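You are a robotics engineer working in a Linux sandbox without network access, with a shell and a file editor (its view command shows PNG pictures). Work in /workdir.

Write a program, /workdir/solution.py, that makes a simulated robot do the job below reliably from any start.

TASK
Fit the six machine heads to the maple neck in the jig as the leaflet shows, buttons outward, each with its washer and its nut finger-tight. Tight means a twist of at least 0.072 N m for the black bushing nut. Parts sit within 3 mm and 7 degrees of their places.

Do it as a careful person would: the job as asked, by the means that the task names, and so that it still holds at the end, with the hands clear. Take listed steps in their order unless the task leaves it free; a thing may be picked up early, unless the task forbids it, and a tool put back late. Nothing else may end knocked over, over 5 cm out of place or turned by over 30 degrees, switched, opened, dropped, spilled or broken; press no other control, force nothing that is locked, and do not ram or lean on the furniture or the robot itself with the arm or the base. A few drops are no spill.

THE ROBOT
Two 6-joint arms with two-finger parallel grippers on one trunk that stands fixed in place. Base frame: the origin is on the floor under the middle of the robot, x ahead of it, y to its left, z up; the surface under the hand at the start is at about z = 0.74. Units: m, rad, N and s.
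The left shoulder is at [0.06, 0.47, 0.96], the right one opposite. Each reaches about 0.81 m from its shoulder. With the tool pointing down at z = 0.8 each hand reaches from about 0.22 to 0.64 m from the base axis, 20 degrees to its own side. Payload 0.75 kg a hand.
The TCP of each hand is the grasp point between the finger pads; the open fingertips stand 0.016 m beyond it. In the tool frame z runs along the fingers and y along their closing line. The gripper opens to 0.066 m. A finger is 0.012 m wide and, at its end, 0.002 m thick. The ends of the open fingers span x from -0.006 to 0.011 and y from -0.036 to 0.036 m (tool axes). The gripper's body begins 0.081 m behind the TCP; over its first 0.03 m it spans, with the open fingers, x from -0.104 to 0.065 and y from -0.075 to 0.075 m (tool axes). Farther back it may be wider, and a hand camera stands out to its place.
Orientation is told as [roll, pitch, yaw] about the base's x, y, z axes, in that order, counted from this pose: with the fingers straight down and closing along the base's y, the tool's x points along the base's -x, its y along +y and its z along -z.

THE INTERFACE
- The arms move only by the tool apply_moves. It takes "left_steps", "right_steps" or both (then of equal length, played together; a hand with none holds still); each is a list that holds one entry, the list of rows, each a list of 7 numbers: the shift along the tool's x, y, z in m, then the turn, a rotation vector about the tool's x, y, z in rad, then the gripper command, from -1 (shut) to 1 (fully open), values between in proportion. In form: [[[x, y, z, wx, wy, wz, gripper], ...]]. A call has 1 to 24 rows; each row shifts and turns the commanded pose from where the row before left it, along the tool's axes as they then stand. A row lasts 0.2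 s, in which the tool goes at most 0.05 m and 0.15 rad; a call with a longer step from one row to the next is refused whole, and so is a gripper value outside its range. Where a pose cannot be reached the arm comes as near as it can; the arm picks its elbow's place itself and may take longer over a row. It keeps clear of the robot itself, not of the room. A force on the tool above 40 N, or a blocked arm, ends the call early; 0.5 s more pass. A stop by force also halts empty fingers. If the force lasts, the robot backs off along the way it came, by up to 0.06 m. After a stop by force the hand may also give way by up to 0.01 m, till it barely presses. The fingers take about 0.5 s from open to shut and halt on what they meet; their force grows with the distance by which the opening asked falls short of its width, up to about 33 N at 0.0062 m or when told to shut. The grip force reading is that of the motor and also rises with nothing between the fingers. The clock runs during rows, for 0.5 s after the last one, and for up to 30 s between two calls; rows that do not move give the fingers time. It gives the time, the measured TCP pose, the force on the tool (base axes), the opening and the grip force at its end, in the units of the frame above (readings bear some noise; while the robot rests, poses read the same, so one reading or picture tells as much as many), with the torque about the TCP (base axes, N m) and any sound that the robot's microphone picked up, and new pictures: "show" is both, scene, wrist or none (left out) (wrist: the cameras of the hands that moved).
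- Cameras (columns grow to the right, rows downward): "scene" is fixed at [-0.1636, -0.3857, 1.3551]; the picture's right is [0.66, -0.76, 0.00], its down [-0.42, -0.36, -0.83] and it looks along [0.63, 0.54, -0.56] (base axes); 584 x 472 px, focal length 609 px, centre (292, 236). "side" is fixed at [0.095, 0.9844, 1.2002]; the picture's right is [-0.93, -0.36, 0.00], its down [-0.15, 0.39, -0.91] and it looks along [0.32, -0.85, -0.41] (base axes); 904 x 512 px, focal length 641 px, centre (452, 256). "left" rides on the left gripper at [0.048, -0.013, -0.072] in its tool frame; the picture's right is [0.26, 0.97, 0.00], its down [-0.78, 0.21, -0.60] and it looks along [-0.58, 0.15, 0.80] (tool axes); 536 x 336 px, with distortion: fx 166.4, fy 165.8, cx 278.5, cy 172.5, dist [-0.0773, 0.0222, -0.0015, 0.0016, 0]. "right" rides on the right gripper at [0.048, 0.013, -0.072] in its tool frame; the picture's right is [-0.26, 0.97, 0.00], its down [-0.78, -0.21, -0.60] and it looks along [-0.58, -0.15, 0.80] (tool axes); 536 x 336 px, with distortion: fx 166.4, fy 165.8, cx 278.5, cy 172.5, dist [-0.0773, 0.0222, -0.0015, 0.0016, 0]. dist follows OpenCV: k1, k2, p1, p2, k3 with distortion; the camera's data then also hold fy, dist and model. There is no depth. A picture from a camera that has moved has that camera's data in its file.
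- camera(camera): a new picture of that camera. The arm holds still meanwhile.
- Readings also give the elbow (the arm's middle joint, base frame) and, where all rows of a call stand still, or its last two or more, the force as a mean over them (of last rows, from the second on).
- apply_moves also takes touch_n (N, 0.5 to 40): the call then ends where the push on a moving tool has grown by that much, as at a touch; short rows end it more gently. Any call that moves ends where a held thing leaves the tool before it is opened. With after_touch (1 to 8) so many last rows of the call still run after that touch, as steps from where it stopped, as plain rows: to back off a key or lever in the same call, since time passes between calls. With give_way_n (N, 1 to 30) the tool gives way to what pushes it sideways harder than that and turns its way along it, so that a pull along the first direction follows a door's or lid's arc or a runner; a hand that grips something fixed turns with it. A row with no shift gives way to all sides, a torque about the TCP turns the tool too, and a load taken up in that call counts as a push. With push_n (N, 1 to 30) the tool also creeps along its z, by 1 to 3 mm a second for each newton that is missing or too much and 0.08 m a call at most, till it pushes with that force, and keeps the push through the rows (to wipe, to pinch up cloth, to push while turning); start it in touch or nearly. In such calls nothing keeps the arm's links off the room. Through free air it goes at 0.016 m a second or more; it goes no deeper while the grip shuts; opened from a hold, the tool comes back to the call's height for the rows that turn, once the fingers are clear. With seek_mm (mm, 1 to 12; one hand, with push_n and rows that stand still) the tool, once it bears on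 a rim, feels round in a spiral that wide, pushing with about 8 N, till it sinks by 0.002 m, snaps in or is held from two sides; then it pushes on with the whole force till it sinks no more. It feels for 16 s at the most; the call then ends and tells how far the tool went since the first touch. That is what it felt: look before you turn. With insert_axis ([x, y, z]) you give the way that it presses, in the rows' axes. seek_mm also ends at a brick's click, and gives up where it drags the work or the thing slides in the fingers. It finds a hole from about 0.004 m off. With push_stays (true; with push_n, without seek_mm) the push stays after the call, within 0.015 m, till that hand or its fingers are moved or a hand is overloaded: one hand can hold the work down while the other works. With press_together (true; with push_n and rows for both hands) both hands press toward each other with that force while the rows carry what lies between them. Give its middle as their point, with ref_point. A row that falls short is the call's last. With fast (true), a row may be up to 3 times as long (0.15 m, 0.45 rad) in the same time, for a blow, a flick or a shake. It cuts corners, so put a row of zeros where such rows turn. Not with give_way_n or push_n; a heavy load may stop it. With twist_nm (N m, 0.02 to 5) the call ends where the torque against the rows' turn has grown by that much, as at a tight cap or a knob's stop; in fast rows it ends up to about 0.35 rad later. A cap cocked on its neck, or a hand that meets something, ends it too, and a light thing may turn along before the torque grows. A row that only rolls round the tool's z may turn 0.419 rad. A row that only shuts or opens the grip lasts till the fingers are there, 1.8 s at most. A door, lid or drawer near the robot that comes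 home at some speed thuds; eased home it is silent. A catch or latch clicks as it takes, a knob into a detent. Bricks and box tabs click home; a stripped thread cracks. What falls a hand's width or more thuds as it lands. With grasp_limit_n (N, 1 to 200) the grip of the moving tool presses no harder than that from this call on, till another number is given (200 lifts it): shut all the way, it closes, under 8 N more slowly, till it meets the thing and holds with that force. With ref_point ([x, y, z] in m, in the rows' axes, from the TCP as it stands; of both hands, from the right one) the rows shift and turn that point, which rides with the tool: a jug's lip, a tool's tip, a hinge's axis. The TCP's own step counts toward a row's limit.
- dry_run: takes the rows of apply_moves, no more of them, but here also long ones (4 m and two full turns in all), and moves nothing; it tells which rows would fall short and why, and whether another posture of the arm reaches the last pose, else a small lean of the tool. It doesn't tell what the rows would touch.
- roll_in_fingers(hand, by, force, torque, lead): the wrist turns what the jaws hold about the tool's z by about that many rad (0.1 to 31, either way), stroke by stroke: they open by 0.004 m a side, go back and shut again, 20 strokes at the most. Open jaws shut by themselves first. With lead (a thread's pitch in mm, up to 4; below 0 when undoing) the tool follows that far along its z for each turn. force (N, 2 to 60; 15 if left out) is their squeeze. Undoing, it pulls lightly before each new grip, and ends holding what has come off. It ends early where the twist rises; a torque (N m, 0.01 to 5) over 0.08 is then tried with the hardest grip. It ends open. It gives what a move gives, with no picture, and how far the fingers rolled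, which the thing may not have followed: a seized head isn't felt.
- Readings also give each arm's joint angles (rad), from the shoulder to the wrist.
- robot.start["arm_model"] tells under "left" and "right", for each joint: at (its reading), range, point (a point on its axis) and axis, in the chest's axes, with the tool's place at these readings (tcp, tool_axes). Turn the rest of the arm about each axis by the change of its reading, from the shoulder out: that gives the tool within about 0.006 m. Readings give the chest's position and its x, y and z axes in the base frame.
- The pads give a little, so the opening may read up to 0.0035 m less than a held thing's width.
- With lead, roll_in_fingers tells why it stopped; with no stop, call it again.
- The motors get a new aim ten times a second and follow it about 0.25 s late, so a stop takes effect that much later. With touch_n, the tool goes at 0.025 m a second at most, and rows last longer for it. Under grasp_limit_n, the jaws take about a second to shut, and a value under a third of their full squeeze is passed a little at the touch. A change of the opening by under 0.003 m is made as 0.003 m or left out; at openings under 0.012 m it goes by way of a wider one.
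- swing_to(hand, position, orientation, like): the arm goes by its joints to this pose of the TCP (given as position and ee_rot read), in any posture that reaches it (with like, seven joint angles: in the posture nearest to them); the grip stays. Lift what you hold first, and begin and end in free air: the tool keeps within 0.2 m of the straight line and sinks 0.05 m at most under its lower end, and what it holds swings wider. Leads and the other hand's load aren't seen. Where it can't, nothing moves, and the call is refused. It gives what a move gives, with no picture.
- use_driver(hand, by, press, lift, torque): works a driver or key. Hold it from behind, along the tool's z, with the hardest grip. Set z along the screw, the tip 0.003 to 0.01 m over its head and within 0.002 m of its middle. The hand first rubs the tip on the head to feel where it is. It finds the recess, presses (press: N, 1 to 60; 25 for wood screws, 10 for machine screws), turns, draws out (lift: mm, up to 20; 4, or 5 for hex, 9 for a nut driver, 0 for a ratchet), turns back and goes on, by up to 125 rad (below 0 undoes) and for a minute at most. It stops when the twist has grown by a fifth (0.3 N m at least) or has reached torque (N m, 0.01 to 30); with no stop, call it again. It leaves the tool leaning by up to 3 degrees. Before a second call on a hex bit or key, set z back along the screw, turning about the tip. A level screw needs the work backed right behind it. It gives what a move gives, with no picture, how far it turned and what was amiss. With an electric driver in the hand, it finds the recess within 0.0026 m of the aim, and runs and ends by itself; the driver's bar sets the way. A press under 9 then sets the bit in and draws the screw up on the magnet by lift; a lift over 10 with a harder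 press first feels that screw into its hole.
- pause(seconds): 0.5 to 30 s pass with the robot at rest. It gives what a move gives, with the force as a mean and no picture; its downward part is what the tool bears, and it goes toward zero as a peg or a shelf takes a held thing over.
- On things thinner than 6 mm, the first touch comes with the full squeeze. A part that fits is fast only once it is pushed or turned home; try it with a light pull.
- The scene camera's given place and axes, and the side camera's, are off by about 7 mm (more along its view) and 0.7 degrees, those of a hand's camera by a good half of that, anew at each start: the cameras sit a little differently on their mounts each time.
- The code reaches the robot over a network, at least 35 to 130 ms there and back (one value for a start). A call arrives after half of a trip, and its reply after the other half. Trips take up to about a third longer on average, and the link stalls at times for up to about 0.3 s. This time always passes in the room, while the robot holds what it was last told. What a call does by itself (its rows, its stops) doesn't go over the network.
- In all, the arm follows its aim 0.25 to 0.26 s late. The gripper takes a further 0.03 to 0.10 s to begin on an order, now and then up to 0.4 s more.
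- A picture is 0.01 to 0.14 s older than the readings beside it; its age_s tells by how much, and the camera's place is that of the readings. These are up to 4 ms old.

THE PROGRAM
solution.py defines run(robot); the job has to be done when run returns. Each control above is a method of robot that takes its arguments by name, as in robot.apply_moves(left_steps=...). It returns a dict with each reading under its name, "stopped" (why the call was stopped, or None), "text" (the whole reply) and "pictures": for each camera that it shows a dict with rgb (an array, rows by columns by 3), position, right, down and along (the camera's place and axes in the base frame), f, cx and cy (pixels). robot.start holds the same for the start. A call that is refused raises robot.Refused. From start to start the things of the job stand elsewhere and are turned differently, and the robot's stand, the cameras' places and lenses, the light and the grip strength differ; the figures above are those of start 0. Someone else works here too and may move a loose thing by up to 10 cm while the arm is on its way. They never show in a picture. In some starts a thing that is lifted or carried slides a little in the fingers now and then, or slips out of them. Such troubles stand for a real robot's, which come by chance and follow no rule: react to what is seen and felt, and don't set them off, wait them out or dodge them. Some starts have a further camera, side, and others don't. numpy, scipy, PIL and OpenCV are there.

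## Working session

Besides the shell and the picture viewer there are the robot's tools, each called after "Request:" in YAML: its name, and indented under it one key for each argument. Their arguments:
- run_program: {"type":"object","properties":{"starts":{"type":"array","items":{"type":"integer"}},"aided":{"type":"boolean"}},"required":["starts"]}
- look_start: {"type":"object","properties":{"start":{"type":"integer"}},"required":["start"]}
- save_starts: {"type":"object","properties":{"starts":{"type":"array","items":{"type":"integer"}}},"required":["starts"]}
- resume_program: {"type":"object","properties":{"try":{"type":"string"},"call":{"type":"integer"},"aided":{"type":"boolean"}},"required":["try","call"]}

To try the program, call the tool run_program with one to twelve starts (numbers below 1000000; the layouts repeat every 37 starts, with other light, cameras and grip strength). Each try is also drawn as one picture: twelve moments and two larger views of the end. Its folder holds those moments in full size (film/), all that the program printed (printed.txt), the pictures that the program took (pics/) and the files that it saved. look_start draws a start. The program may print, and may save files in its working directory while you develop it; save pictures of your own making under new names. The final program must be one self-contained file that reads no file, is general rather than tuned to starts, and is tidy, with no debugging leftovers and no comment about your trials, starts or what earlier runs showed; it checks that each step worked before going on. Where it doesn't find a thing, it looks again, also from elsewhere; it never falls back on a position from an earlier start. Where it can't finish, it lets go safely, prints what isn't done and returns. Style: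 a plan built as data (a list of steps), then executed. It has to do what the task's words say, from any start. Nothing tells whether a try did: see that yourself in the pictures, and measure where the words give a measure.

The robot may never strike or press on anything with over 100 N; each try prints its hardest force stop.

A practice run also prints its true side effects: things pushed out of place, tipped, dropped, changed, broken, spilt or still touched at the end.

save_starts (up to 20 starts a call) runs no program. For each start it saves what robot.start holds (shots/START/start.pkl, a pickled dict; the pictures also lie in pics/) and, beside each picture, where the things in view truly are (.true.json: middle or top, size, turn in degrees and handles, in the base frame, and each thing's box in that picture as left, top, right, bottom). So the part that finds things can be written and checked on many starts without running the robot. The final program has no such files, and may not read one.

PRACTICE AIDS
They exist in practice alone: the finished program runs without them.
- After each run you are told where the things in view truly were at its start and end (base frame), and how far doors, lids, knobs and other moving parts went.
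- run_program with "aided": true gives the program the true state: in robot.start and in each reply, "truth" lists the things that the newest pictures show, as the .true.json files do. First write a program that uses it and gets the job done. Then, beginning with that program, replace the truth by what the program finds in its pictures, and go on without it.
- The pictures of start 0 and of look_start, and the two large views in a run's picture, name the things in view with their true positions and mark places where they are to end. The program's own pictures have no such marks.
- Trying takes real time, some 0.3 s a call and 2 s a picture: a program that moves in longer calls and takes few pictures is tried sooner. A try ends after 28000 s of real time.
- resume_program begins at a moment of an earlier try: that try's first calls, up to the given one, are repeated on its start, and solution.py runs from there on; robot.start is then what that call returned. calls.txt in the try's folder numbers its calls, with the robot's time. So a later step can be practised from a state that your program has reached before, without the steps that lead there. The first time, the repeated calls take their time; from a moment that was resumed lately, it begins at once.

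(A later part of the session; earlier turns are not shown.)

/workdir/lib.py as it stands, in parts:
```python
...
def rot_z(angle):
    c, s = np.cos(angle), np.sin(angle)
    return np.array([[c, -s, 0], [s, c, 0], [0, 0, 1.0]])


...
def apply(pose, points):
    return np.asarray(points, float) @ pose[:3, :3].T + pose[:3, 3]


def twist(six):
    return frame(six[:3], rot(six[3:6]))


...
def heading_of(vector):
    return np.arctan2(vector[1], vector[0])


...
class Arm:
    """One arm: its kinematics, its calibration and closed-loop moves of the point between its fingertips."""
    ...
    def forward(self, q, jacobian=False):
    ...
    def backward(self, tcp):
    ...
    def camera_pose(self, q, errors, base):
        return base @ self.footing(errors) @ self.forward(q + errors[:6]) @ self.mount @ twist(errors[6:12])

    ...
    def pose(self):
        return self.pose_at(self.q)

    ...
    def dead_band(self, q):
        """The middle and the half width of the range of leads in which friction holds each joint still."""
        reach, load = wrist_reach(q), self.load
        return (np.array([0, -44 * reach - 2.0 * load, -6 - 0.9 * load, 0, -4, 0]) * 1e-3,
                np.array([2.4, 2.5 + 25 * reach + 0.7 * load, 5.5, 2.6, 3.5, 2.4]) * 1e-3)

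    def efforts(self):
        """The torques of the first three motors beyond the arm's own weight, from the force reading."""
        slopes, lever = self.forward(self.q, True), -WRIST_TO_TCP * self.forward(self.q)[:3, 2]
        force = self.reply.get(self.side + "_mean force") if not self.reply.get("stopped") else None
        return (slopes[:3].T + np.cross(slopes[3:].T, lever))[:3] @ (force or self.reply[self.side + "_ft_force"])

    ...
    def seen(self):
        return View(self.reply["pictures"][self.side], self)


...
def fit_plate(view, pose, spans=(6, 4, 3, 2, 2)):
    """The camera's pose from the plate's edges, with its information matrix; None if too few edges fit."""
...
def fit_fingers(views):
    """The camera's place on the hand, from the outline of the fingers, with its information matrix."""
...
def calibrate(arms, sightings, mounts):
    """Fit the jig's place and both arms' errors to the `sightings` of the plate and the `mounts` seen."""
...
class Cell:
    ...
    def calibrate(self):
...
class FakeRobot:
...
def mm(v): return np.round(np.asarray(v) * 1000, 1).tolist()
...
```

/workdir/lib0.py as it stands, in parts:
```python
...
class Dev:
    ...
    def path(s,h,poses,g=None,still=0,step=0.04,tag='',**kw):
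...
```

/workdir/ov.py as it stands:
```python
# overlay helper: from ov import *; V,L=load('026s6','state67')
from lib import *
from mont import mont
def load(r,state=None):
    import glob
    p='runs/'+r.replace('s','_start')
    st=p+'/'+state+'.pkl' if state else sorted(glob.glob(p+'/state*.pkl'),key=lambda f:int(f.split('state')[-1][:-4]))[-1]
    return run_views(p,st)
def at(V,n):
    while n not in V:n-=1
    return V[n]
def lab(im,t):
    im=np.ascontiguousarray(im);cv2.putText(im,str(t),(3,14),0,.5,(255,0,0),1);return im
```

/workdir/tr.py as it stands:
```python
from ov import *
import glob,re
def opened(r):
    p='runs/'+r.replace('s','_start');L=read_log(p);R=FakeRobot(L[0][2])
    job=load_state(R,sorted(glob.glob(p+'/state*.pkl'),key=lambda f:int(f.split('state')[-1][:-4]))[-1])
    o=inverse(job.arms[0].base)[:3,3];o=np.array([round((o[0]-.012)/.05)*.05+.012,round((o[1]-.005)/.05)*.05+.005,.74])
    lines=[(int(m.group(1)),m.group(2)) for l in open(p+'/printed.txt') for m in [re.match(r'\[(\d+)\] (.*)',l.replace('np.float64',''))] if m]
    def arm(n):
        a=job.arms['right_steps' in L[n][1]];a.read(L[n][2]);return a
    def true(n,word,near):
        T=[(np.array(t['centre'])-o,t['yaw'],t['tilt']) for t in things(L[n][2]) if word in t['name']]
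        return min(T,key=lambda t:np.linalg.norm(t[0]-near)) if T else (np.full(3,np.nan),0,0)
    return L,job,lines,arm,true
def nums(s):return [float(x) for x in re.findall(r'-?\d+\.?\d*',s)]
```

```bash
cd /workdir; cat > t55.py <<'E'
from tr import *
if not os.path.exists('v/sight.pkl'):
  OUT={}
  for s in (3,4,7,11,12,17,20,22,23,25,27,31):
    L,job,lines,arm,true=opened(f'027s{s}')
    last=([n for n,l in lines if l.startswith('== lay the heel')]+[min(len(L),300)])[0];end=[n for n,l in lines if l.startswith('== find the parts')][0];S=[];V={a:[] for a in job.arms}
    for n in range(3,last):
        if L[n][2].get('pictures'):
            v=arm(n).seen()
            if n<=end:V[v.arm].append(v)
            if np.linalg.norm(v.pose[:3,3])<.36:
                f=fit_plate(v,v.pose,(4,3,2,2))
                if f:S.append((n,v.arm.side,v.q,*f,v.pose,v.tips,n<=end))
    OUT[s]=dict(S=S,cal={a.side:(a.errors,a.base) for a in job.arms},M={a.side:fit_fingers(V[a][-8:]) for a in job.arms},start={k:v for k,v in L[0][2].items() if k not in('pictures','truth')})
  pickle.dump(OUT,open('v/sight.pkl','wb'))
O=pickle.load(open('v/sight.pkl','rb'))
if __name__=='__main__':
  for s,d in O.items():
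    for side in('left','right'):
        S=[x for x in d['S'] if x[1]==side];q3=np.array([x[2][2] for x in S]);E=np.array([rot_z(heading_of(-apply(d['cal'][side][1],[.06,.47*(1 if side=='left' else -1),0]))).T@(x[3]-x[5])[:3,3] for x in S])
        print(s,side[0],np.round(d['cal'][side][0][:6]*1e3).astype(int).tolist(),' '.join(f"{lo}:{np.median(E[(q3>=lo)&(q3<hi),0])*1e3:.1f}" for lo,hi in((0,.35),(.35,.42),(.42,.55),(.55,.8),(.8,1.2),(1.2,3)) if((q3>=lo)&(q3<hi)).any()))
E
python3 t55.py
```

```text
3 l [-23, -1, -7, -1, 42, 25] 0.42:-0.0 0.55:-0.2 0.8:-0.4 1.2:-0.3
3 r [-4, 12, -5, 47, -45, -50] 0.35:-1.3 0.42:-0.6 0.55:0.6 0.8:0.1 1.2:-0.0
4 l [-14, 5, -2, 56, 14, -109] 0.42:0.1 0.55:-0.1 0.8:-0.0 1.2:0.0
4 r [-15, 4, -3, 13, 38, -37] 0:-5.5 0.35:-3.5 0.42:-1.3 0.55:0.3 0.8:0.2 1.2:-0.0
7 l [12, 1, 5, -36, -23, 51] 0:0.2 0.35:-0.3 0.42:-0.4 0.55:0.1 0.8:-0.0
7 r [1, 2, -6, -1, -1, 1] 0:0.4 0.35:0.1 0.42:0.1 0.55:0.2 0.8:0.2 1.2:0.1
11 l [-22, 4, -4, 64, 18, 28] 0.35:-0.1 0.42:0.0 0.55:-0.1 0.8:-0.0 1.2:-0.0
11 r [12, -4, -12, -41, 24, -30] 0.35:-0.2 0.42:0.8 0.55:0.0 0.8:-0.2 1.2:-0.1
12 l [-9, -3, -7, 30, 4, 5] 0.35:-0.3 0.42:-0.1 0.55:0.0 0.8:-0.3 1.2:0.1
12 r [11, 2, 4, -34, -10, -3] 0:0.5 0.42:-0.1 0.55:0.1 0.8:-0.3 1.2:0.0
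17 l [11, 5, -4, -32, -7, 82] 0.35:0.2 0.42:0.2 0.55:0.1 0.8:0.2 1.2:0.1
17 r [-4, 6, 2, 8, -9, -67] 0:0.2 0.35:0.1 0.42:-0.3 0.55:-0.0 0.8:-0.1 1.2:-0.1
20 l [15, 1, -5, -41, -3, 46] 0:-0.2 0.42:0.1 0.55:0.1 0.8:0.6 1.2:0.7
20 r [3, -3, -1, -9, -3, 4] 0.42:0.4 0.55:0.2 0.8:-0.0 1.2:0.1
22 l [4, 19, -13, -27, 47, 34] 0:-5.4 0.35:-2.8 0.42:0.3 0.55:1.2 0.8:1.7 1.2:0.1
22 r [-22, 2, 3, 58, 33, 28] 0.35:0.3 0.42:0.1 0.55:0.2 0.8:0.1 1.2:0.0
23 l [-30, 2, -1, 57, -8, -85] 0.35:0.1 0.42:0.3 0.55:-0.1 0.8:0.1
23 r [10, 5, -14, -15, -33, -4] 0.35:-1.2 0.42:-0.2 0.55:0.5 0.8:0.0 1.2:0.0
25 l [-15, 6, -3, -1, 29, -68] 0.35:-1.1 0.42:-0.2 0.55:-0.2 0.8:0.0 1.2:0.0
25 r [37, 1, -12, -69, -35, -50] 0.35:1.8 0.42:-0.3 0.55:0.1 0.8:-0.4 1.2:0.1
27 l [-2, 4, -2, 17, -9, 83] 0.35:-0.3 0.42:-0.1 0.55:-0.1 0.8:0.0 1.2:-0.0
27 r [-11, 2, 3, 14, 8, -54] 0:-0.5 0.35:-0.3 0.42:0.2 0.55:-0.2 0.8:-0.2 1.2:0.0
31 l [3, 8, -16, 23, -46, -22] 0:-2.2 0.35:-0.9 0.42:0.1 0.55:1.3 0.8:1.5 1.2:0.2
31 r [-10, 2, -3, -25, 4, -8] 0.42:0.1 0.55:-0.1 0.8:-0.1 1.2:-0.1
```

```bash
cd /workdir; cat > t56.py <<'E'
from t55 import *
class Vw:pass
for s,d in O.items():
    arms={side:Arm(FakeRobot(d['start']),side) for side in('left','right')}
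    for k,a in arms.items():a.errors,a.base=d['cal'][k]
    S=[]
    for x in d['S']:
        v=Vw();v.arm=arms[x[1]];v.q=x[2];S.append((v,x[3],x[4]))
    calibrate(list(arms.values()),[x for x in S if x[0].q[2]>.6],{arms[k]:m for k,m in d['M'].items()})
    for side,a in arms.items():
        T=[x for x in S if x[0].arm is a];q3=np.array([x[0].q[2] for x in T]);E=np.array([rot_z(heading_of(-a.root)).T@(x[1]-a.camera_pose(x[0].q,a.errors,a.base))[:3,3] for x in T])
        print(s,side[0],(q3>.6).sum(),np.round(a.errors[:6]*1e3).astype(int).tolist(),' '.join(f"{lo}:{np.median(E[(q3>=lo)&(q3<hi),0])*1e3:.1f}/{np.median(E[(q3>=lo)&(q3<hi),2])*1e3:.1f}" for lo,hi in((0,.35),(.35,.42),(.42,.5),(.5,.6),(.6,.8),(.8,1.2),(1.2,3)) if((q3>=lo)&(q3<hi)).any()))
E
python3 t56.py
```

```text
3 l 19 [-19, -4, -4, 0, 43, 26] 0.42:-0.2/-0.0 0.5:-0.2/0.1 0.6:-0.1/0.2 0.8:0.0/-0.1 1.2:-0.2/-0.7
3 r 22 [0, 5, -1, 46, -43, -9] 0.35:-2.1/-0.1 0.42:-1.5/-0.1 0.5:-1.3/-0.4 0.6:-0.3/-0.3 0.8:-0.1/0.0 1.2:0.0/-0.2
4 l 11 [-12, 5, 0, 56, 12, -107] 0.42:-0.4/0.8 0.5:0.1/0.2 0.6:-0.1/-0.3 0.8:0.0/0.1 1.2:0.1/0.2
4 r 18 [-13, 2, 1, 14, 38, -35] 0:-6.1/-1.0 0.35:-4.2/-0.4 0.42:-1.9/-0.5 0.6:-0.2/0.2 0.8:0.0/0.0 1.2:0.0/-0.3
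7 l 5 [12, 1, 5, -36, -22, 50] 0:0.3/0.1 0.35:-0.3/0.1 0.42:-0.4/0.2 0.5:0.3/-0.7 0.6:-0.0/-0.2 0.8:-0.0/0.2
7 r 12 [1, 6, -8, -1, 0, 2] 0:0.6/0.4 0.35:0.2/0.3 0.42:0.0/0.3 0.5:0.3/0.4 0.6:-0.1/0.0 0.8:0.2/-0.8 1.2:0.0/-0.2
11 l 10 [-21, 4, -5, 63, 18, 27] 0.35:0.2/0.1 0.42:0.1/-0.1 0.5:0.4/-0.0 0.6:-0.1/-0.1 0.8:-0.1/0.1 1.2:-0.1/-0.8
11 r 22 [13, -1, -12, -42, 24, -27] 0.35:-0.1/0.2 0.5:0.1/0.3 0.6:0.1/0.0 0.8:0.0/0.1 1.2:-0.1/-0.3
12 l 11 [-10, -3, -4, 30, 4, 3] 0.35:-0.4/0.0 0.42:-0.6/0.2 0.5:-0.2/-0.2 0.6:-0.0/-0.4 0.8:-0.3/0.2 1.2:0.1/-0.3
12 r 33 [12, 7, 4, -34, -10, -2] 0:0.6/0.4 0.42:-0.2/0.1 0.5:0.2/0.0 0.6:0.1/0.2 0.8:-0.1/0.0 1.2:0.0/-0.3
17 l 10 [11, 4, -3, -33, -7, 81] 0.35:0.1/0.0 0.42:0.1/0.3 0.5:-0.2/0.4 0.6:0.1/0.2 0.8:0.1/-0.3 1.2:-0.0/0.1
17 r 13 [-3, 4, 3, 9, -9, -34] 0:0.2/-0.2 0.35:0.2/0.2 0.42:0.0/0.2 0.5:-0.2/0.2 0.6:0.0/0.2 0.8:-0.0/0.0 1.2:-0.0/-0.2
20 l 22 [14, 8, -9, -42, -1, 55] 0:-0.6/0.1 0.42:-0.3/-0.0 0.6:-0.3/-0.1 0.8:0.1/0.1 1.2:0.0/-0.4
20 r 11 [1, -5, 0, -9, -3, 2] 0.42:0.3/0.1 0.5:0.4/0.0 0.6:0.2/0.2 0.8:0.0/-0.0 1.2:0.1/-0.0
22 l 12 [4, 6, 0, -27, 45, 34] 0:-7.3/-1.6 0.35:-4.8/-0.8 0.42:-2.7/-0.5 0.5:-0.9/-0.3 0.6:-0.3/0.1 0.8:0.1/0.0 1.2:0.1/-1.1
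22 r 7 [-17, 2, 6, 60, 32, 31] 0.35:0.7/0.2 0.42:-1.1/-0.2 0.5:-0.1/0.0 0.6:-0.4/-0.2 0.8:0.3/0.3 1.2:-0.1/-0.2
23 l 10 [-29, -2, 4, 56, -7, -85] 0.35:0.1/0.4 0.42:-0.3/-0.3 0.5:-0.3/-0.2 0.6:-0.1/-0.2 0.8:-0.0/-0.1
23 r 30 [12, 3, -10, -16, -33, -2] 0.35:-1.9/-0.4 0.42:-0.4/0.1 0.5:-0.3/-0.1 0.6:-0.1/0.1 0.8:-0.0/-0.3 1.2:0.1/-0.2
25 l 14 [-14, 5, -2, 0, 28, -68] 0.35:-1.1/0.1 0.42:-0.9/-0.2 0.5:-0.2/-0.1 0.6:-0.2/0.0 0.8:0.0/0.0 1.2:0.0/-0.3
25 r 9 [36, 0, -10, -68, -33, -58] 0.35:1.3/1.1 0.42:-1.1/-0.2 0.5:-0.1/0.4 0.6:0.3/0.1 0.8:-0.3/0.0 1.2:0.2/-0.3
27 l 12 [-2, 4, -2, 16, -9, 82] 0.35:-0.1/-0.0 0.42:-0.2/-0.1 0.5:-0.1/-0.1 0.6:-0.1/-0.5 0.8:-0.1/-0.0 1.2:-0.1/-0.3
27 r 9 [-10, 4, 4, 14, 8, -53] 0:-0.6/0.6 0.35:-0.4/-0.0 0.42:0.1/0.1 0.6:-0.2/-0.1 0.8:-0.1/-0.1 1.2:0.1/-0.0
31 l 11 [5, 7, -6, 25, -49, -17] 0:-4.1/-0.3 0.35:-2.6/-0.2 0.42:-1.2/0.3 0.5:-2.0/-0.3 0.6:-0.2/-0.1 0.8:0.2/-0.1 1.2:0.1/-0.0
31 r 10 [-5, 3, -2, -25, 4, -7] 0.42:-0.1/0.0 0.5:-0.0/0.1 0.6:-0.2/-0.1 0.8:-0.0/0.3 1.2:-0.0/-0.3
```

```bash
cd /workdir
cat > t57.py <<'E'
from tr import *
X=[];Y=[];Y2=[];Y3=[]
for s in (4,12,20,31):
    L,job,lines,arm,true=opened(f'027s{s}');last={}
    for n in range(1,len(L)):
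        a=arm(n);r=L[n][2];J=a.forward(a.q,True);F=np.array(r[a.side+'_ft_force']);T=np.array(r[a.side+'_torque'])
        tau=J.T@np.r_[F,T];tau2=J[3:].T@T;cur=(a.q.copy(),tau,tau2,np.r_[a.efforts(),0,0,0],r['stopped'])
        if a.side in last and not r['stopped'] and not last[a.side][4]:
            q0=last[a.side][0];aim0=q0+a.dead_band(q0)[0];P=a.forward(aim0)
            for row in L[n][1][a.side+'_steps'][0]:P=P@twist(np.array(row))
            q1=a.backward(P)
            if q1 is not None and np.abs(q1-q0).max()<.1 and q0[2]>.6:X.append(q1-aim0-(a.q-q0));Y.append(tau-last[a.side][1]);Y2.append(tau2-last[a.side][2]);Y3.append(cur[3]-last[a.side][3])
        last[a.side]=cur
X=np.array(X);print(len(X),mm(X.std(0)))
for nm,Z in(('full',Y),('torque only',Y2),('efforts',Y3)):
    Z=np.array(Z);print(nm,[(round(np.sum(X[:,j]*Z[:,j])/np.sum(X[:,j]**2),1),round(np.corrcoef(X[:,j],Z[:,j]+1e-9*np.random.rand(len(X)))[0,1],2)) for j in range(6)])
E
python3 t57.py
```

```text
2679 [2.0, 13.7, 7.4, 3.8, 6.7, 5.0]
full [(np.float64(-51.7), np.float64(-0.17)), (np.float64(-66.4), np.float64(-0.43)), (np.float64(-81.5), np.float64(-0.21)), (np.float64(-8.1), np.float64(-0.18)), (np.float64(-63.4), np.float64(-0.21)), (np.float64(-2.0), np.float64(-0.18))]
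torque only [(np.float64(0.8), np.float64(0.02)), (np.float64(2.9), np.float64(0.16)), (np.float64(5.8), np.float64(0.17)), (np.float64(-5.5), np.float64(-0.22)), (np.float64(-5.8), np.float64(-0.15)), (np.float64(-2.0), np.float64(-0.18))]
efforts [(np.float64(-35.3), np.float64(-0.18)), (np.float64(-141.2), np.float64(-0.88)), (np.float64(-29.8), np.float64(-0.21)), (np.float64(0.0), np.float64(0.03)), (np.float64(0.0), np.float64(-0.01)), (np.float64(0.0), np.float64(0.04))]
```

```bash
cd /workdir; wc -l src/*.py; cat build.sh exp.py smoke.sh
```

```text
   110 src/a_base.py
   264 src/b_arm.py
   236 src/c_view.py
   251 src/d_parts.py
    87 src/d_partsneck.py
   113 src/e_cell.py
   203 src/f_plan.py
   405 src/g_job.py
   148 src/h_neck.py
   154 src/i_posts.py
    50 src/j_run.py
  2021 total
#!/bin/bash
# build.sh [exp file]: lib.py for offline use; solution.py = lib + devtools + experiment
cd /workdir; cat src/*.py devtools.py > lib.py
if [ -n "$1" ]; then cat lib.py $1 > solution.py; else cat src/*.py > solution.py; fi
python3 -m py_compile solution.py
_run=run
def run(robot):
    global PLAN,attempt
    PLAN=[s for s in PLAN if not s.what.startswith('tighten') or s.what[-1] in '26']
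    at=attempt
    def attempt(job,what,*a):
        n=ROBOT[0].n
        if not what.startswith('seat') or len(job.fitted)<int(what[-1]):log('==',what,round(ROBOT[0].last['t']))
        ok=at(job,what,*a)
        if ROBOT[0].n>n:save_state(job,f'state{ROBOT[0].n}',quiet=True)
        return ok
    try:_run(record(robot))
    except Exception:traceback.print_exc(file=sys.stdout)
    log('cpu',round(time.process_time()))
    print(' '*2000+'.')
#!/bin/bash
# plays the logged replies of a run's beginning into solution.py
mkdir -p /tmp/smoke; cd /tmp/smoke; python3 - <<PY
import runpy,pickle
def read_log(path):
    out=[]
    with open(path+'/log.pkl','rb') as f:
        while len(out)<${2:-70}:
            try: out.append(pickle.load(f))
            except EOFError: break
    return out
class R:
    class Refused(Exception):pass
    def __init__(s):s.L=read_log('/workdir/runs/${1:-010_start0}');s.start=s.L[0][2];s.n=0
    def apply_moves(s,**kw):
        s.k=getattr(s,'k',0)+1
        if s.k>400:raise SystemExit('enough')
        if not kw.get('show'):return dict(s.L[s.n][2],stopped=None)
        side='left' if 'left_steps' in kw else 'right'
        while True:
            s.n+=1
            if s.n>=len(s.L):raise SystemExit('end of log')
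            if side in (s.L[s.n][2].get('pictures') or {}):return s.L[s.n][2]
runpy.run_path('/workdir/solution.py')['run'](R())
PY
```

```bash
cd /workdir; cat src/a_base.py src/b_arm.py
```

```text
"""Fit six machine heads, the neck, six washers and six nuts in the jig.

Lengths are in metres and angles in radians. Places are given in the jig's frame: its origin lies on the
bench under the middle of the white plate, x points away from the robot, y toward the heel rest, z up.
"""
import functools
import itertools
from collections import Counter, namedtuple
from dataclasses import dataclass

import cv2
import numpy as np
from scipy.ndimage import gaussian_filter1d, map_coordinates

MM = 1e-3
DEG = np.pi / 180
UP = np.array([0.0, 0.0, 1.0])
BENCH_Z = 0.74


class Setback(Exception):
    """A step did not work out; it may be tried again."""


# ---------------------------------------------------------------------------------------------- geometry

def rot(vector):
    return cv2.Rodrigues(np.asarray(vector, float))[0]


def rotvec(matrix):
    skew = np.array([matrix[2, 1] - matrix[1, 2], matrix[0, 2] - matrix[2, 0], matrix[1, 0] - matrix[0, 1]]) / 2
    sine, cosine = np.linalg.norm(skew), (np.trace(matrix) - 1) / 2
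    if cosine < -0.99:
        return cv2.Rodrigues(np.ascontiguousarray(matrix))[0].ravel()
    return skew if sine < 1e-12 else skew * np.arctan2(sine, cosine) / sine


def rot_y(angle):
    c, s = np.cos(angle), np.sin(angle)
    return np.array([[c, 0, s], [0, 1.0, 0], [-s, 0, c]])


def rot_z(angle):
    c, s = np.cos(angle), np.sin(angle)
    return np.array([[c, -s, 0], [s, c, 0], [0, 0, 1.0]])


def frame(place=(0, 0, 0), axes=None):
    pose = np.eye(4)
    pose[:3, 3] = place
    if axes is not None:
        pose[:3, :3] = axes
    return pose


def inverse(pose):
    return frame(-pose[:3, :3].T @ pose[:3, 3], pose[:3, :3].T)


def apply(pose, points):
    return np.asarray(points, float) @ pose[:3, :3].T + pose[:3, 3]


def twist(six):
    return frame(six[:3], rot(six[3:6]))


def untwist(pose):
    return np.r_[pose[:3, 3], rotvec(pose[:3, :3])]


def shifted(pose, by):
    return frame(pose[:3, 3] + by, pose[:3, :3])


def between(a, b, share):
    turn = rotvec(a[:3, :3].T @ b[:3, :3])
    return frame(a[:3, 3] + share * (b[:3, 3] - a[:3, 3]), a[:3, :3] @ rot(share * turn))


def wrap(angle, period=2 * np.pi):
    return (angle + period / 2) % period - period / 2


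def unit(vector):
    return vector / np.linalg.norm(vector, axis=-1, keepdims=True)


def heading_of(vector):
    return np.arctan2(vector[1], vector[0])


def along(heading):
    return np.array([np.cos(heading), np.sin(heading), 0.0])


def spiral(radius, turns=3):
    """Level offsets that wind outward to `radius`, eight to a turn."""
    return np.array([radius * (0.1 + 0.9 * share) * along(2 * np.pi * turns * share) for share in np.linspace(0, 1, 8 * turns)])


FINGERS_DOWN = np.diag([-1.0, 1.0, -1.0])


def hand_axes(heading, tilt=0.0):
    """Tool axes with a level closing line and the fingers leaning by `tilt` toward `heading`."""
    return rot_z(heading) @ rot_y(-tilt) @ FINGERS_DOWN


# -------------------------------------------------------------------------------------------------- arms

JOINTS = [0, 1, 3, 4, 5, 6]
UPPER_ARM, FOREARM, WRIST_TO_TCP = np.array([0.05955, 0.0, 0.3]), 0.3, 0.1997
TCP_TO_TIPS = frame([3.3 * MM, 0, 15.7 * MM])
FULL_OPENING = 0.066
LOWEST = np.array([-3.0, -1.7, 0.33, -2.9, -1.75, -2.98])
HIGHEST = np.array([3.0, 1.195, 2.9, 2.9, 2.12, 2.98])
NOTICED = np.array([1.0, 2.0, 2.5, 2.0, 2.0, 2.0]) * 1e-3      # joint steps below this count as standing still
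STIFFNESS = 170.0                                              # N m per rad of lead, for the first three joints


def wrist_reach(q):
    return abs(0.306 * np.sin(q[1] + 0.196) + FOREARM * np.sin(q[1] + q[2]))


class Arm:
    """One arm: its kinematics, its calibration and closed-loop moves of the point between its fingertips."""

    def __init__(self, robot, side):
        self.robot, self.side = robot, side
        mirror = 1.0 if side == "left" else -1.0
        self.signs = np.array([-mirror, 1, 1, -mirror, 1, -mirror])
        self.shoulder = np.array(robot.start["arm_model"][side]["point"][1]) + robot.start["chest position"]
        view, right = unit(np.array([-0.5765, 0.1532 * mirror, 0.8026])), np.array([0.2568 * mirror, 0.9665, 0])
        right = unit(right - view * (right @ view))
        self.mount = frame([0.048, -0.013 * mirror, -0.072], np.array([right, np.cross(view, right), view]).T)
        self.errors = np.zeros(18)                  # joint zeros, camera mount, shoulder
        self.base = frame([0, 0, -BENCH_Z])         # from the robot's base frame to the jig's
        self.opening, self.load = FULL_OPENING, 0.0
        self.read(robot.start)
        self.lead = self.dead_band(self.q)[0]       # how far the motors' aim is ahead of the readings

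    # Kinematics of the readings, in the robot's base frame.

    def forward(self, q, jacobian=False):
        q = q * self.signs
        waist = rot_z(q[0])
        elbow = self.shoulder + waist @ rot_y(q[1]) @ UPPER_ARM
        forearm = waist @ rot_y(q[1] + q[2])
        wrist = elbow + forearm[:, 2] * FOREARM
        rolled = forearm @ rot_z(q[3])
        axes = rolled @ rot_y(q[4]) @ rot_z(q[5])
        tcp = wrist + axes[:, 2] * WRIST_TO_TCP
        if not jacobian:
            return frame(tcp, axes)
        pins = np.array([UP, waist[:, 1], waist[:, 1], forearm[:, 2], rolled[:, 1], axes[:, 2]]) * self.signs[:, None]
        levers = tcp - np.array([self.shoulder, self.shoulder, elbow, wrist, wrist, wrist])
        return np.vstack([np.cross(pins, levers).T, pins.T])

    def backward(self, tcp):
        wrist = tcp[:3, 3] - tcp[:3, 2] * WRIST_TO_TCP - self.shoulder
        upper, crook = np.linalg.norm(UPPER_ARM), np.arctan2(UPPER_ARM[0], UPPER_ARM[2])
        cosine = (wrist @ wrist - upper ** 2 - FOREARM ** 2) / (2 * upper * FOREARM)
        if abs(cosine) > 1:
            return None
        bend, waist = np.arccos(cosine), heading_of(wrist)
        lift = (np.arctan2(np.hypot(*wrist[:2]), wrist[2]) - crook
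                - np.arctan2(FOREARM * np.sin(bend), upper + FOREARM * cosine))
        rest = (rot_z(waist) @ rot_y(lift + bend + crook)).T @ tcp[:3, :3]
        return self.signs * [waist, lift, bend + crook, np.arctan2(rest[1, 2], rest[0, 2]),
                             np.arccos(np.clip(rest[2, 2], -1, 1)), np.arctan2(rest[2, 1], -rest[2, 0])]

    def read(self, reply):
        self.reply = reply
        roll, pitch, yaw = reply[self.side + "_ee_rot"]
        axes = rot_z(yaw) @ rot_y(pitch) @ rot([roll, 0, 0]) @ FINGERS_DOWN
        q = np.array(reply[self.side + "_joint angles"])[JOINTS]
        rough = self.forward(q)
        miss = np.r_[reply[self.side + "_position"] - rough[:3, 3], rotvec(axes @ rough[:3, :3].T)]
        weights = np.array([10, 10, 10, 1, 1, 1.0])
        system = np.vstack([self.forward(q, True) * weights[:, None], np.eye(6)])
        self.q = q + np.linalg.lstsq(system, np.r_[miss * weights, np.zeros(6)], rcond=None)[0]
        self.width = reply[self.side + "_gripper_width"]

    # Calibrated poses, in the jig's frame.

    def footing(self, errors):
        return frame(self.shoulder) @ twist(errors[12:]) @ frame(-self.shoulder)

    def camera_pose(self, q, errors, base):
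        return base @ self.footing(errors) @ self.forward(q + errors[:6]) @ self.mount @ twist(errors[6:12])

    def pose_at(self, q):
        return self.base @ self.footing(self.errors) @ self.forward(q + self.errors[:6]) @ TCP_TO_TIPS

    @property
    def pose(self):
        return self.pose_at(self.q)

    @property
    def root(self):
        return apply(self.base, self.shoulder)

    def solve(self, pose, slack=0.0):
        """The joint readings that put the fingertips at `pose`, or None where it is out of reach."""
        q = self.backward(inverse(self.base @ self.footing(self.errors)) @ pose @ inverse(TCP_TO_TIPS))
        if q is None:
            return None
        q = wrap(q - self.errors[:6])
        fits = (q >= LOWEST - slack).all() and (q <= HIGHEST + slack).all() and q[4] > 0.12 - slack
        return q if fits else None

    def joints_for(self, pose):
        q = self.solve(pose, slack=0.025)
        if q is None:
            raise Setback(f"the {self.side} hand does not reach {np.round(pose[:3, 3], 3)}")
        return q

    # Moves.

    def dead_band(self, q):
        """The middle and the half width of the range of leads in which friction holds each joint still."""
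        reach, load = wrist_reach(q), self.load
        return (np.array([0, -44 * reach - 2.0 * load, -6 - 0.9 * load, 0, -4, 0]) * 1e-3,
                np.array([2.4, 2.5 + 25 * reach + 0.7 * load, 5.5, 2.6, 3.5, 2.4]) * 1e-3)

    def efforts(self):
        """The torques of the first three motors beyond the arm's own weight, from the force reading."""
        slopes, lever = self.forward(self.q, True), -WRIST_TO_TCP * self.forward(self.q)[:3, 2]
        force = self.reply.get(self.side + "_mean force") if not self.reply.get("stopped") else None
        return (slopes[:3].T + np.cross(slopes[3:].T, lever))[:3] @ (force or self.reply[self.side + "_ft_force"])

    def rows(self, aims):
        grip = 2 * self.opening / FULL_OPENING - 1
        poses = [self.forward(q) for q in [self.q + self.lead, *aims]]
        return [[*map(float, untwist(inverse(a) @ b)), float(grip)] for a, b in zip(poses, poses[1:])]

    def took(self, reply, aim, free):
        """Take in a reply. In free air the joints' dead bands tell how far the aim can be from the readings."""
        before = self.q
        self.read(reply)
        self.lead = aim - self.q
        (droop, friction), moved = self.dead_band(self.q), self.q - before
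        if reply["stopped"]:
            self.lead = droop - np.r_[self.efforts() / STIFFNESS, 0, 0, 0] + self.load * np.array([0, 2.0, 0.9, 0, 0, 0]) * 1e-3
        elif free:
            sliding = np.abs(moved) > 3 * NOTICED
            self.lead += 0.4 * sliding * (droop + friction * np.sign(moved) - self.lead)
            self.lead = np.clip(self.lead, droop - friction - 0.008, droop + friction + 0.008)

    def play(self, aims, free=True, look=False, **options):
        """Send the motors through `aims`, one a row."""
        aims = list(aims)
        while aims:
            batch, aims = aims[:24], aims[24:]
            show = {"show": "wrist"} if look and not aims else {}
            reply = self.robot.apply_moves(**{self.side + "_steps": [self.rows(batch)]}, **show, **options)
            self.took(reply, batch[-1], free)
            if reply["stopped"]:
                break
        return self.reply["stopped"]

    def line(self, goals, stride, start=None):
        """Joint readings along straight lines through the fingertip poses `goals`."""
        path = [self.q if start is None else start]
        for goal in goals:
            first, start, last = path[-1], self.pose_at(path[-1]), self.joints_for(goal)
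            step = untwist(inverse(start) @ goal)
            count = int(np.ceil(max(np.linalg.norm(step[:3]) / stride, np.linalg.norm(step[3:]) / 0.1, 1e-3)))
            for share in np.arange(1, count + 1) / count:
                q = self.solve(between(start, goal, share), slack=0.025)
                path.append(first + share * (last - first) if q is None else q)
        return path[1:]

    def arc(self, end, height):
        """Joint readings on the joints' direct way to `end`, kept above `height`."""
        lever, path = np.abs(end - self.q), []
        count = int(np.ceil(max(lever @ [0.6, 0.5, 0.3, 0.15, 0.15, 0] / 0.045, lever[3:].sum() / 0.13, 1e-3)))
        for q in np.linspace(self.q, end, count + 1)[1:]:
            pose = self.pose_at(q)
            raised = self.solve(shifted(pose, max(0.0, height - pose[2, 3]) * UP))
            path.append(q if raised is None or np.abs(raised - q).max() > 0.8 else raised)
        return path

    def aims_along(self, path, anchor):
        """Aims that lead from the joint readings `anchor` through `path`, each pushed ahead by the friction to be met."""
        droop, friction = self.dead_band(anchor)
        aims, push = [], np.clip((self.q + self.lead - anchor - droop) / friction, -1, 1)
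        for q in path:
            moving, (droop, friction) = np.abs(q - anchor) > NOTICED, self.dead_band(q)
            push, anchor = np.where(moving, np.sign(q - anchor), push), np.where(moving, q, anchor)
            aims.append(q + droop + push * friction)
        return self.in_rows(aims)

    def in_rows(self, aims):
        """Keep aims within the joints' ranges and split steps that are too long for one row."""
        rows, last = [], self.q + self.lead
        for aim in aims:
            aim = np.clip(aim, LOWEST - 0.06, HIGHEST + 0.025)
            step = untwist(inverse(self.forward(last)) @ self.forward(aim))
            count = int(max(np.linalg.norm(step[:3]) / 0.045, np.linalg.norm(step[3:]) / 0.135)) + 1
            rows += list(np.linspace(last, aim, count + 1)[1:])
            last = aim
        return rows

    def follow(self, path, rest=0, anchor=None, **options):
        aims = self.aims_along(path, self.q if anchor is None else anchor)
        return self.play(aims + aims[-1:] * rest, **options)

    def move(self, *goals, stride=0.03, **options):
        return self.follow(self.line(goals, stride), **options)

    def hold(self, rows=1, **options):
        return self.play([self.q + self.lead] * rows, **options)

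    def settle(self, goal, across=0.6 * MM, height=2.0 * MM, turn=1.0 * DEG, tries=10):
        """Close in on `goal` until the readings say that the fingertips are there."""
        target = self.joints_for(goal)
        for _ in range(tries):
            pose = self.pose
            miss, askew = goal[:3, 3] - pose[:3, 3], rotvec(goal[:3, :3] @ pose[:3, :3].T)
            if np.hypot(*miss[:2]) < across and abs(miss[2]) < height and np.linalg.norm(askew) < turn:
                return True
            step = self.fewest_joints(target - self.q, across, height, turn)
            droop, friction = self.dead_band(self.q)
            aim = self.q + np.where(step != 0, step + droop + friction * np.sign(step),
                                    np.clip(self.lead, droop - 0.5 * friction, droop + 0.5 * friction))
            stuck = self.q
            self.play(self.in_rows([aim]))
            refused = (step != 0) & ((self.q - stuck) * np.sign(step) < 0.3 * np.abs(step))
            self.lead -= refused * np.sign(step) * 0.3 * friction
        return False

    def fewest_joints(self, miss, across, height, turn):
        """The joint step that best makes up for the joint error `miss`, counting each joint that moves as a risk."""
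        weights = 1 / np.array([across, across, height, turn, turn, turn])
        effect = self.forward(self.q, True) * weights[:, None]
        wanted, scatter = effect @ miss, np.sum((effect * NOTICED) ** 2, axis=0)
        options = []
        for used in itertools.product((False, True), repeat=6):
            used, step = np.array(used), np.zeros(6)
            if used.any():
                part = effect[:, used]
                step[used] = np.linalg.solve(part.T @ part + 200 * np.eye(used.sum()), part.T @ wanted)
                options.append((np.sum((wanted - effect @ step) ** 2) + 0.3 * scatter[used].sum(), step))
        return min(options, key=lambda option: option[0])[1]

    def stir(self, goal, point, offsets):
        """Bear toward `goal` and slide `point` through level `offsets`, with the two joints of the stiff shoulder held still."""
        target = self.joints_for(goal)
        slopes = self.forward(target, True)
        slopes[:3] += np.cross(slopes[3:].T, point - apply(goal, -TCP_TO_TIPS[:3, 3])).T
        effect = (slopes / np.array([MM, MM, MM, 0.1, 0.1, 0.02])[:, None])[:, 2:]
        wanted = np.c_[offsets @ self.base[:3, :3] / MM, np.zeros((len(offsets), 3))]
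        steps = np.linalg.solve(effect.T @ effect + 20 * np.eye(4), effect.T @ wanted.T).T
        self.follow([target + np.r_[0, 0, step] for step in steps], free=False, anchor=target)

    def grip(self, opening, force=None, **options):
        self.opening = opening
        if force:
            options["grasp_limit_n"] = force
        self.hold(free=False, **options)
        return self.width

    def look(self):
        """A picture from the hand's camera, taken at rest."""
        self.hold(2, free=False, look=True)
        return self.seen()

    def seen(self):
        return View(self.reply["pictures"][self.side], self)
```

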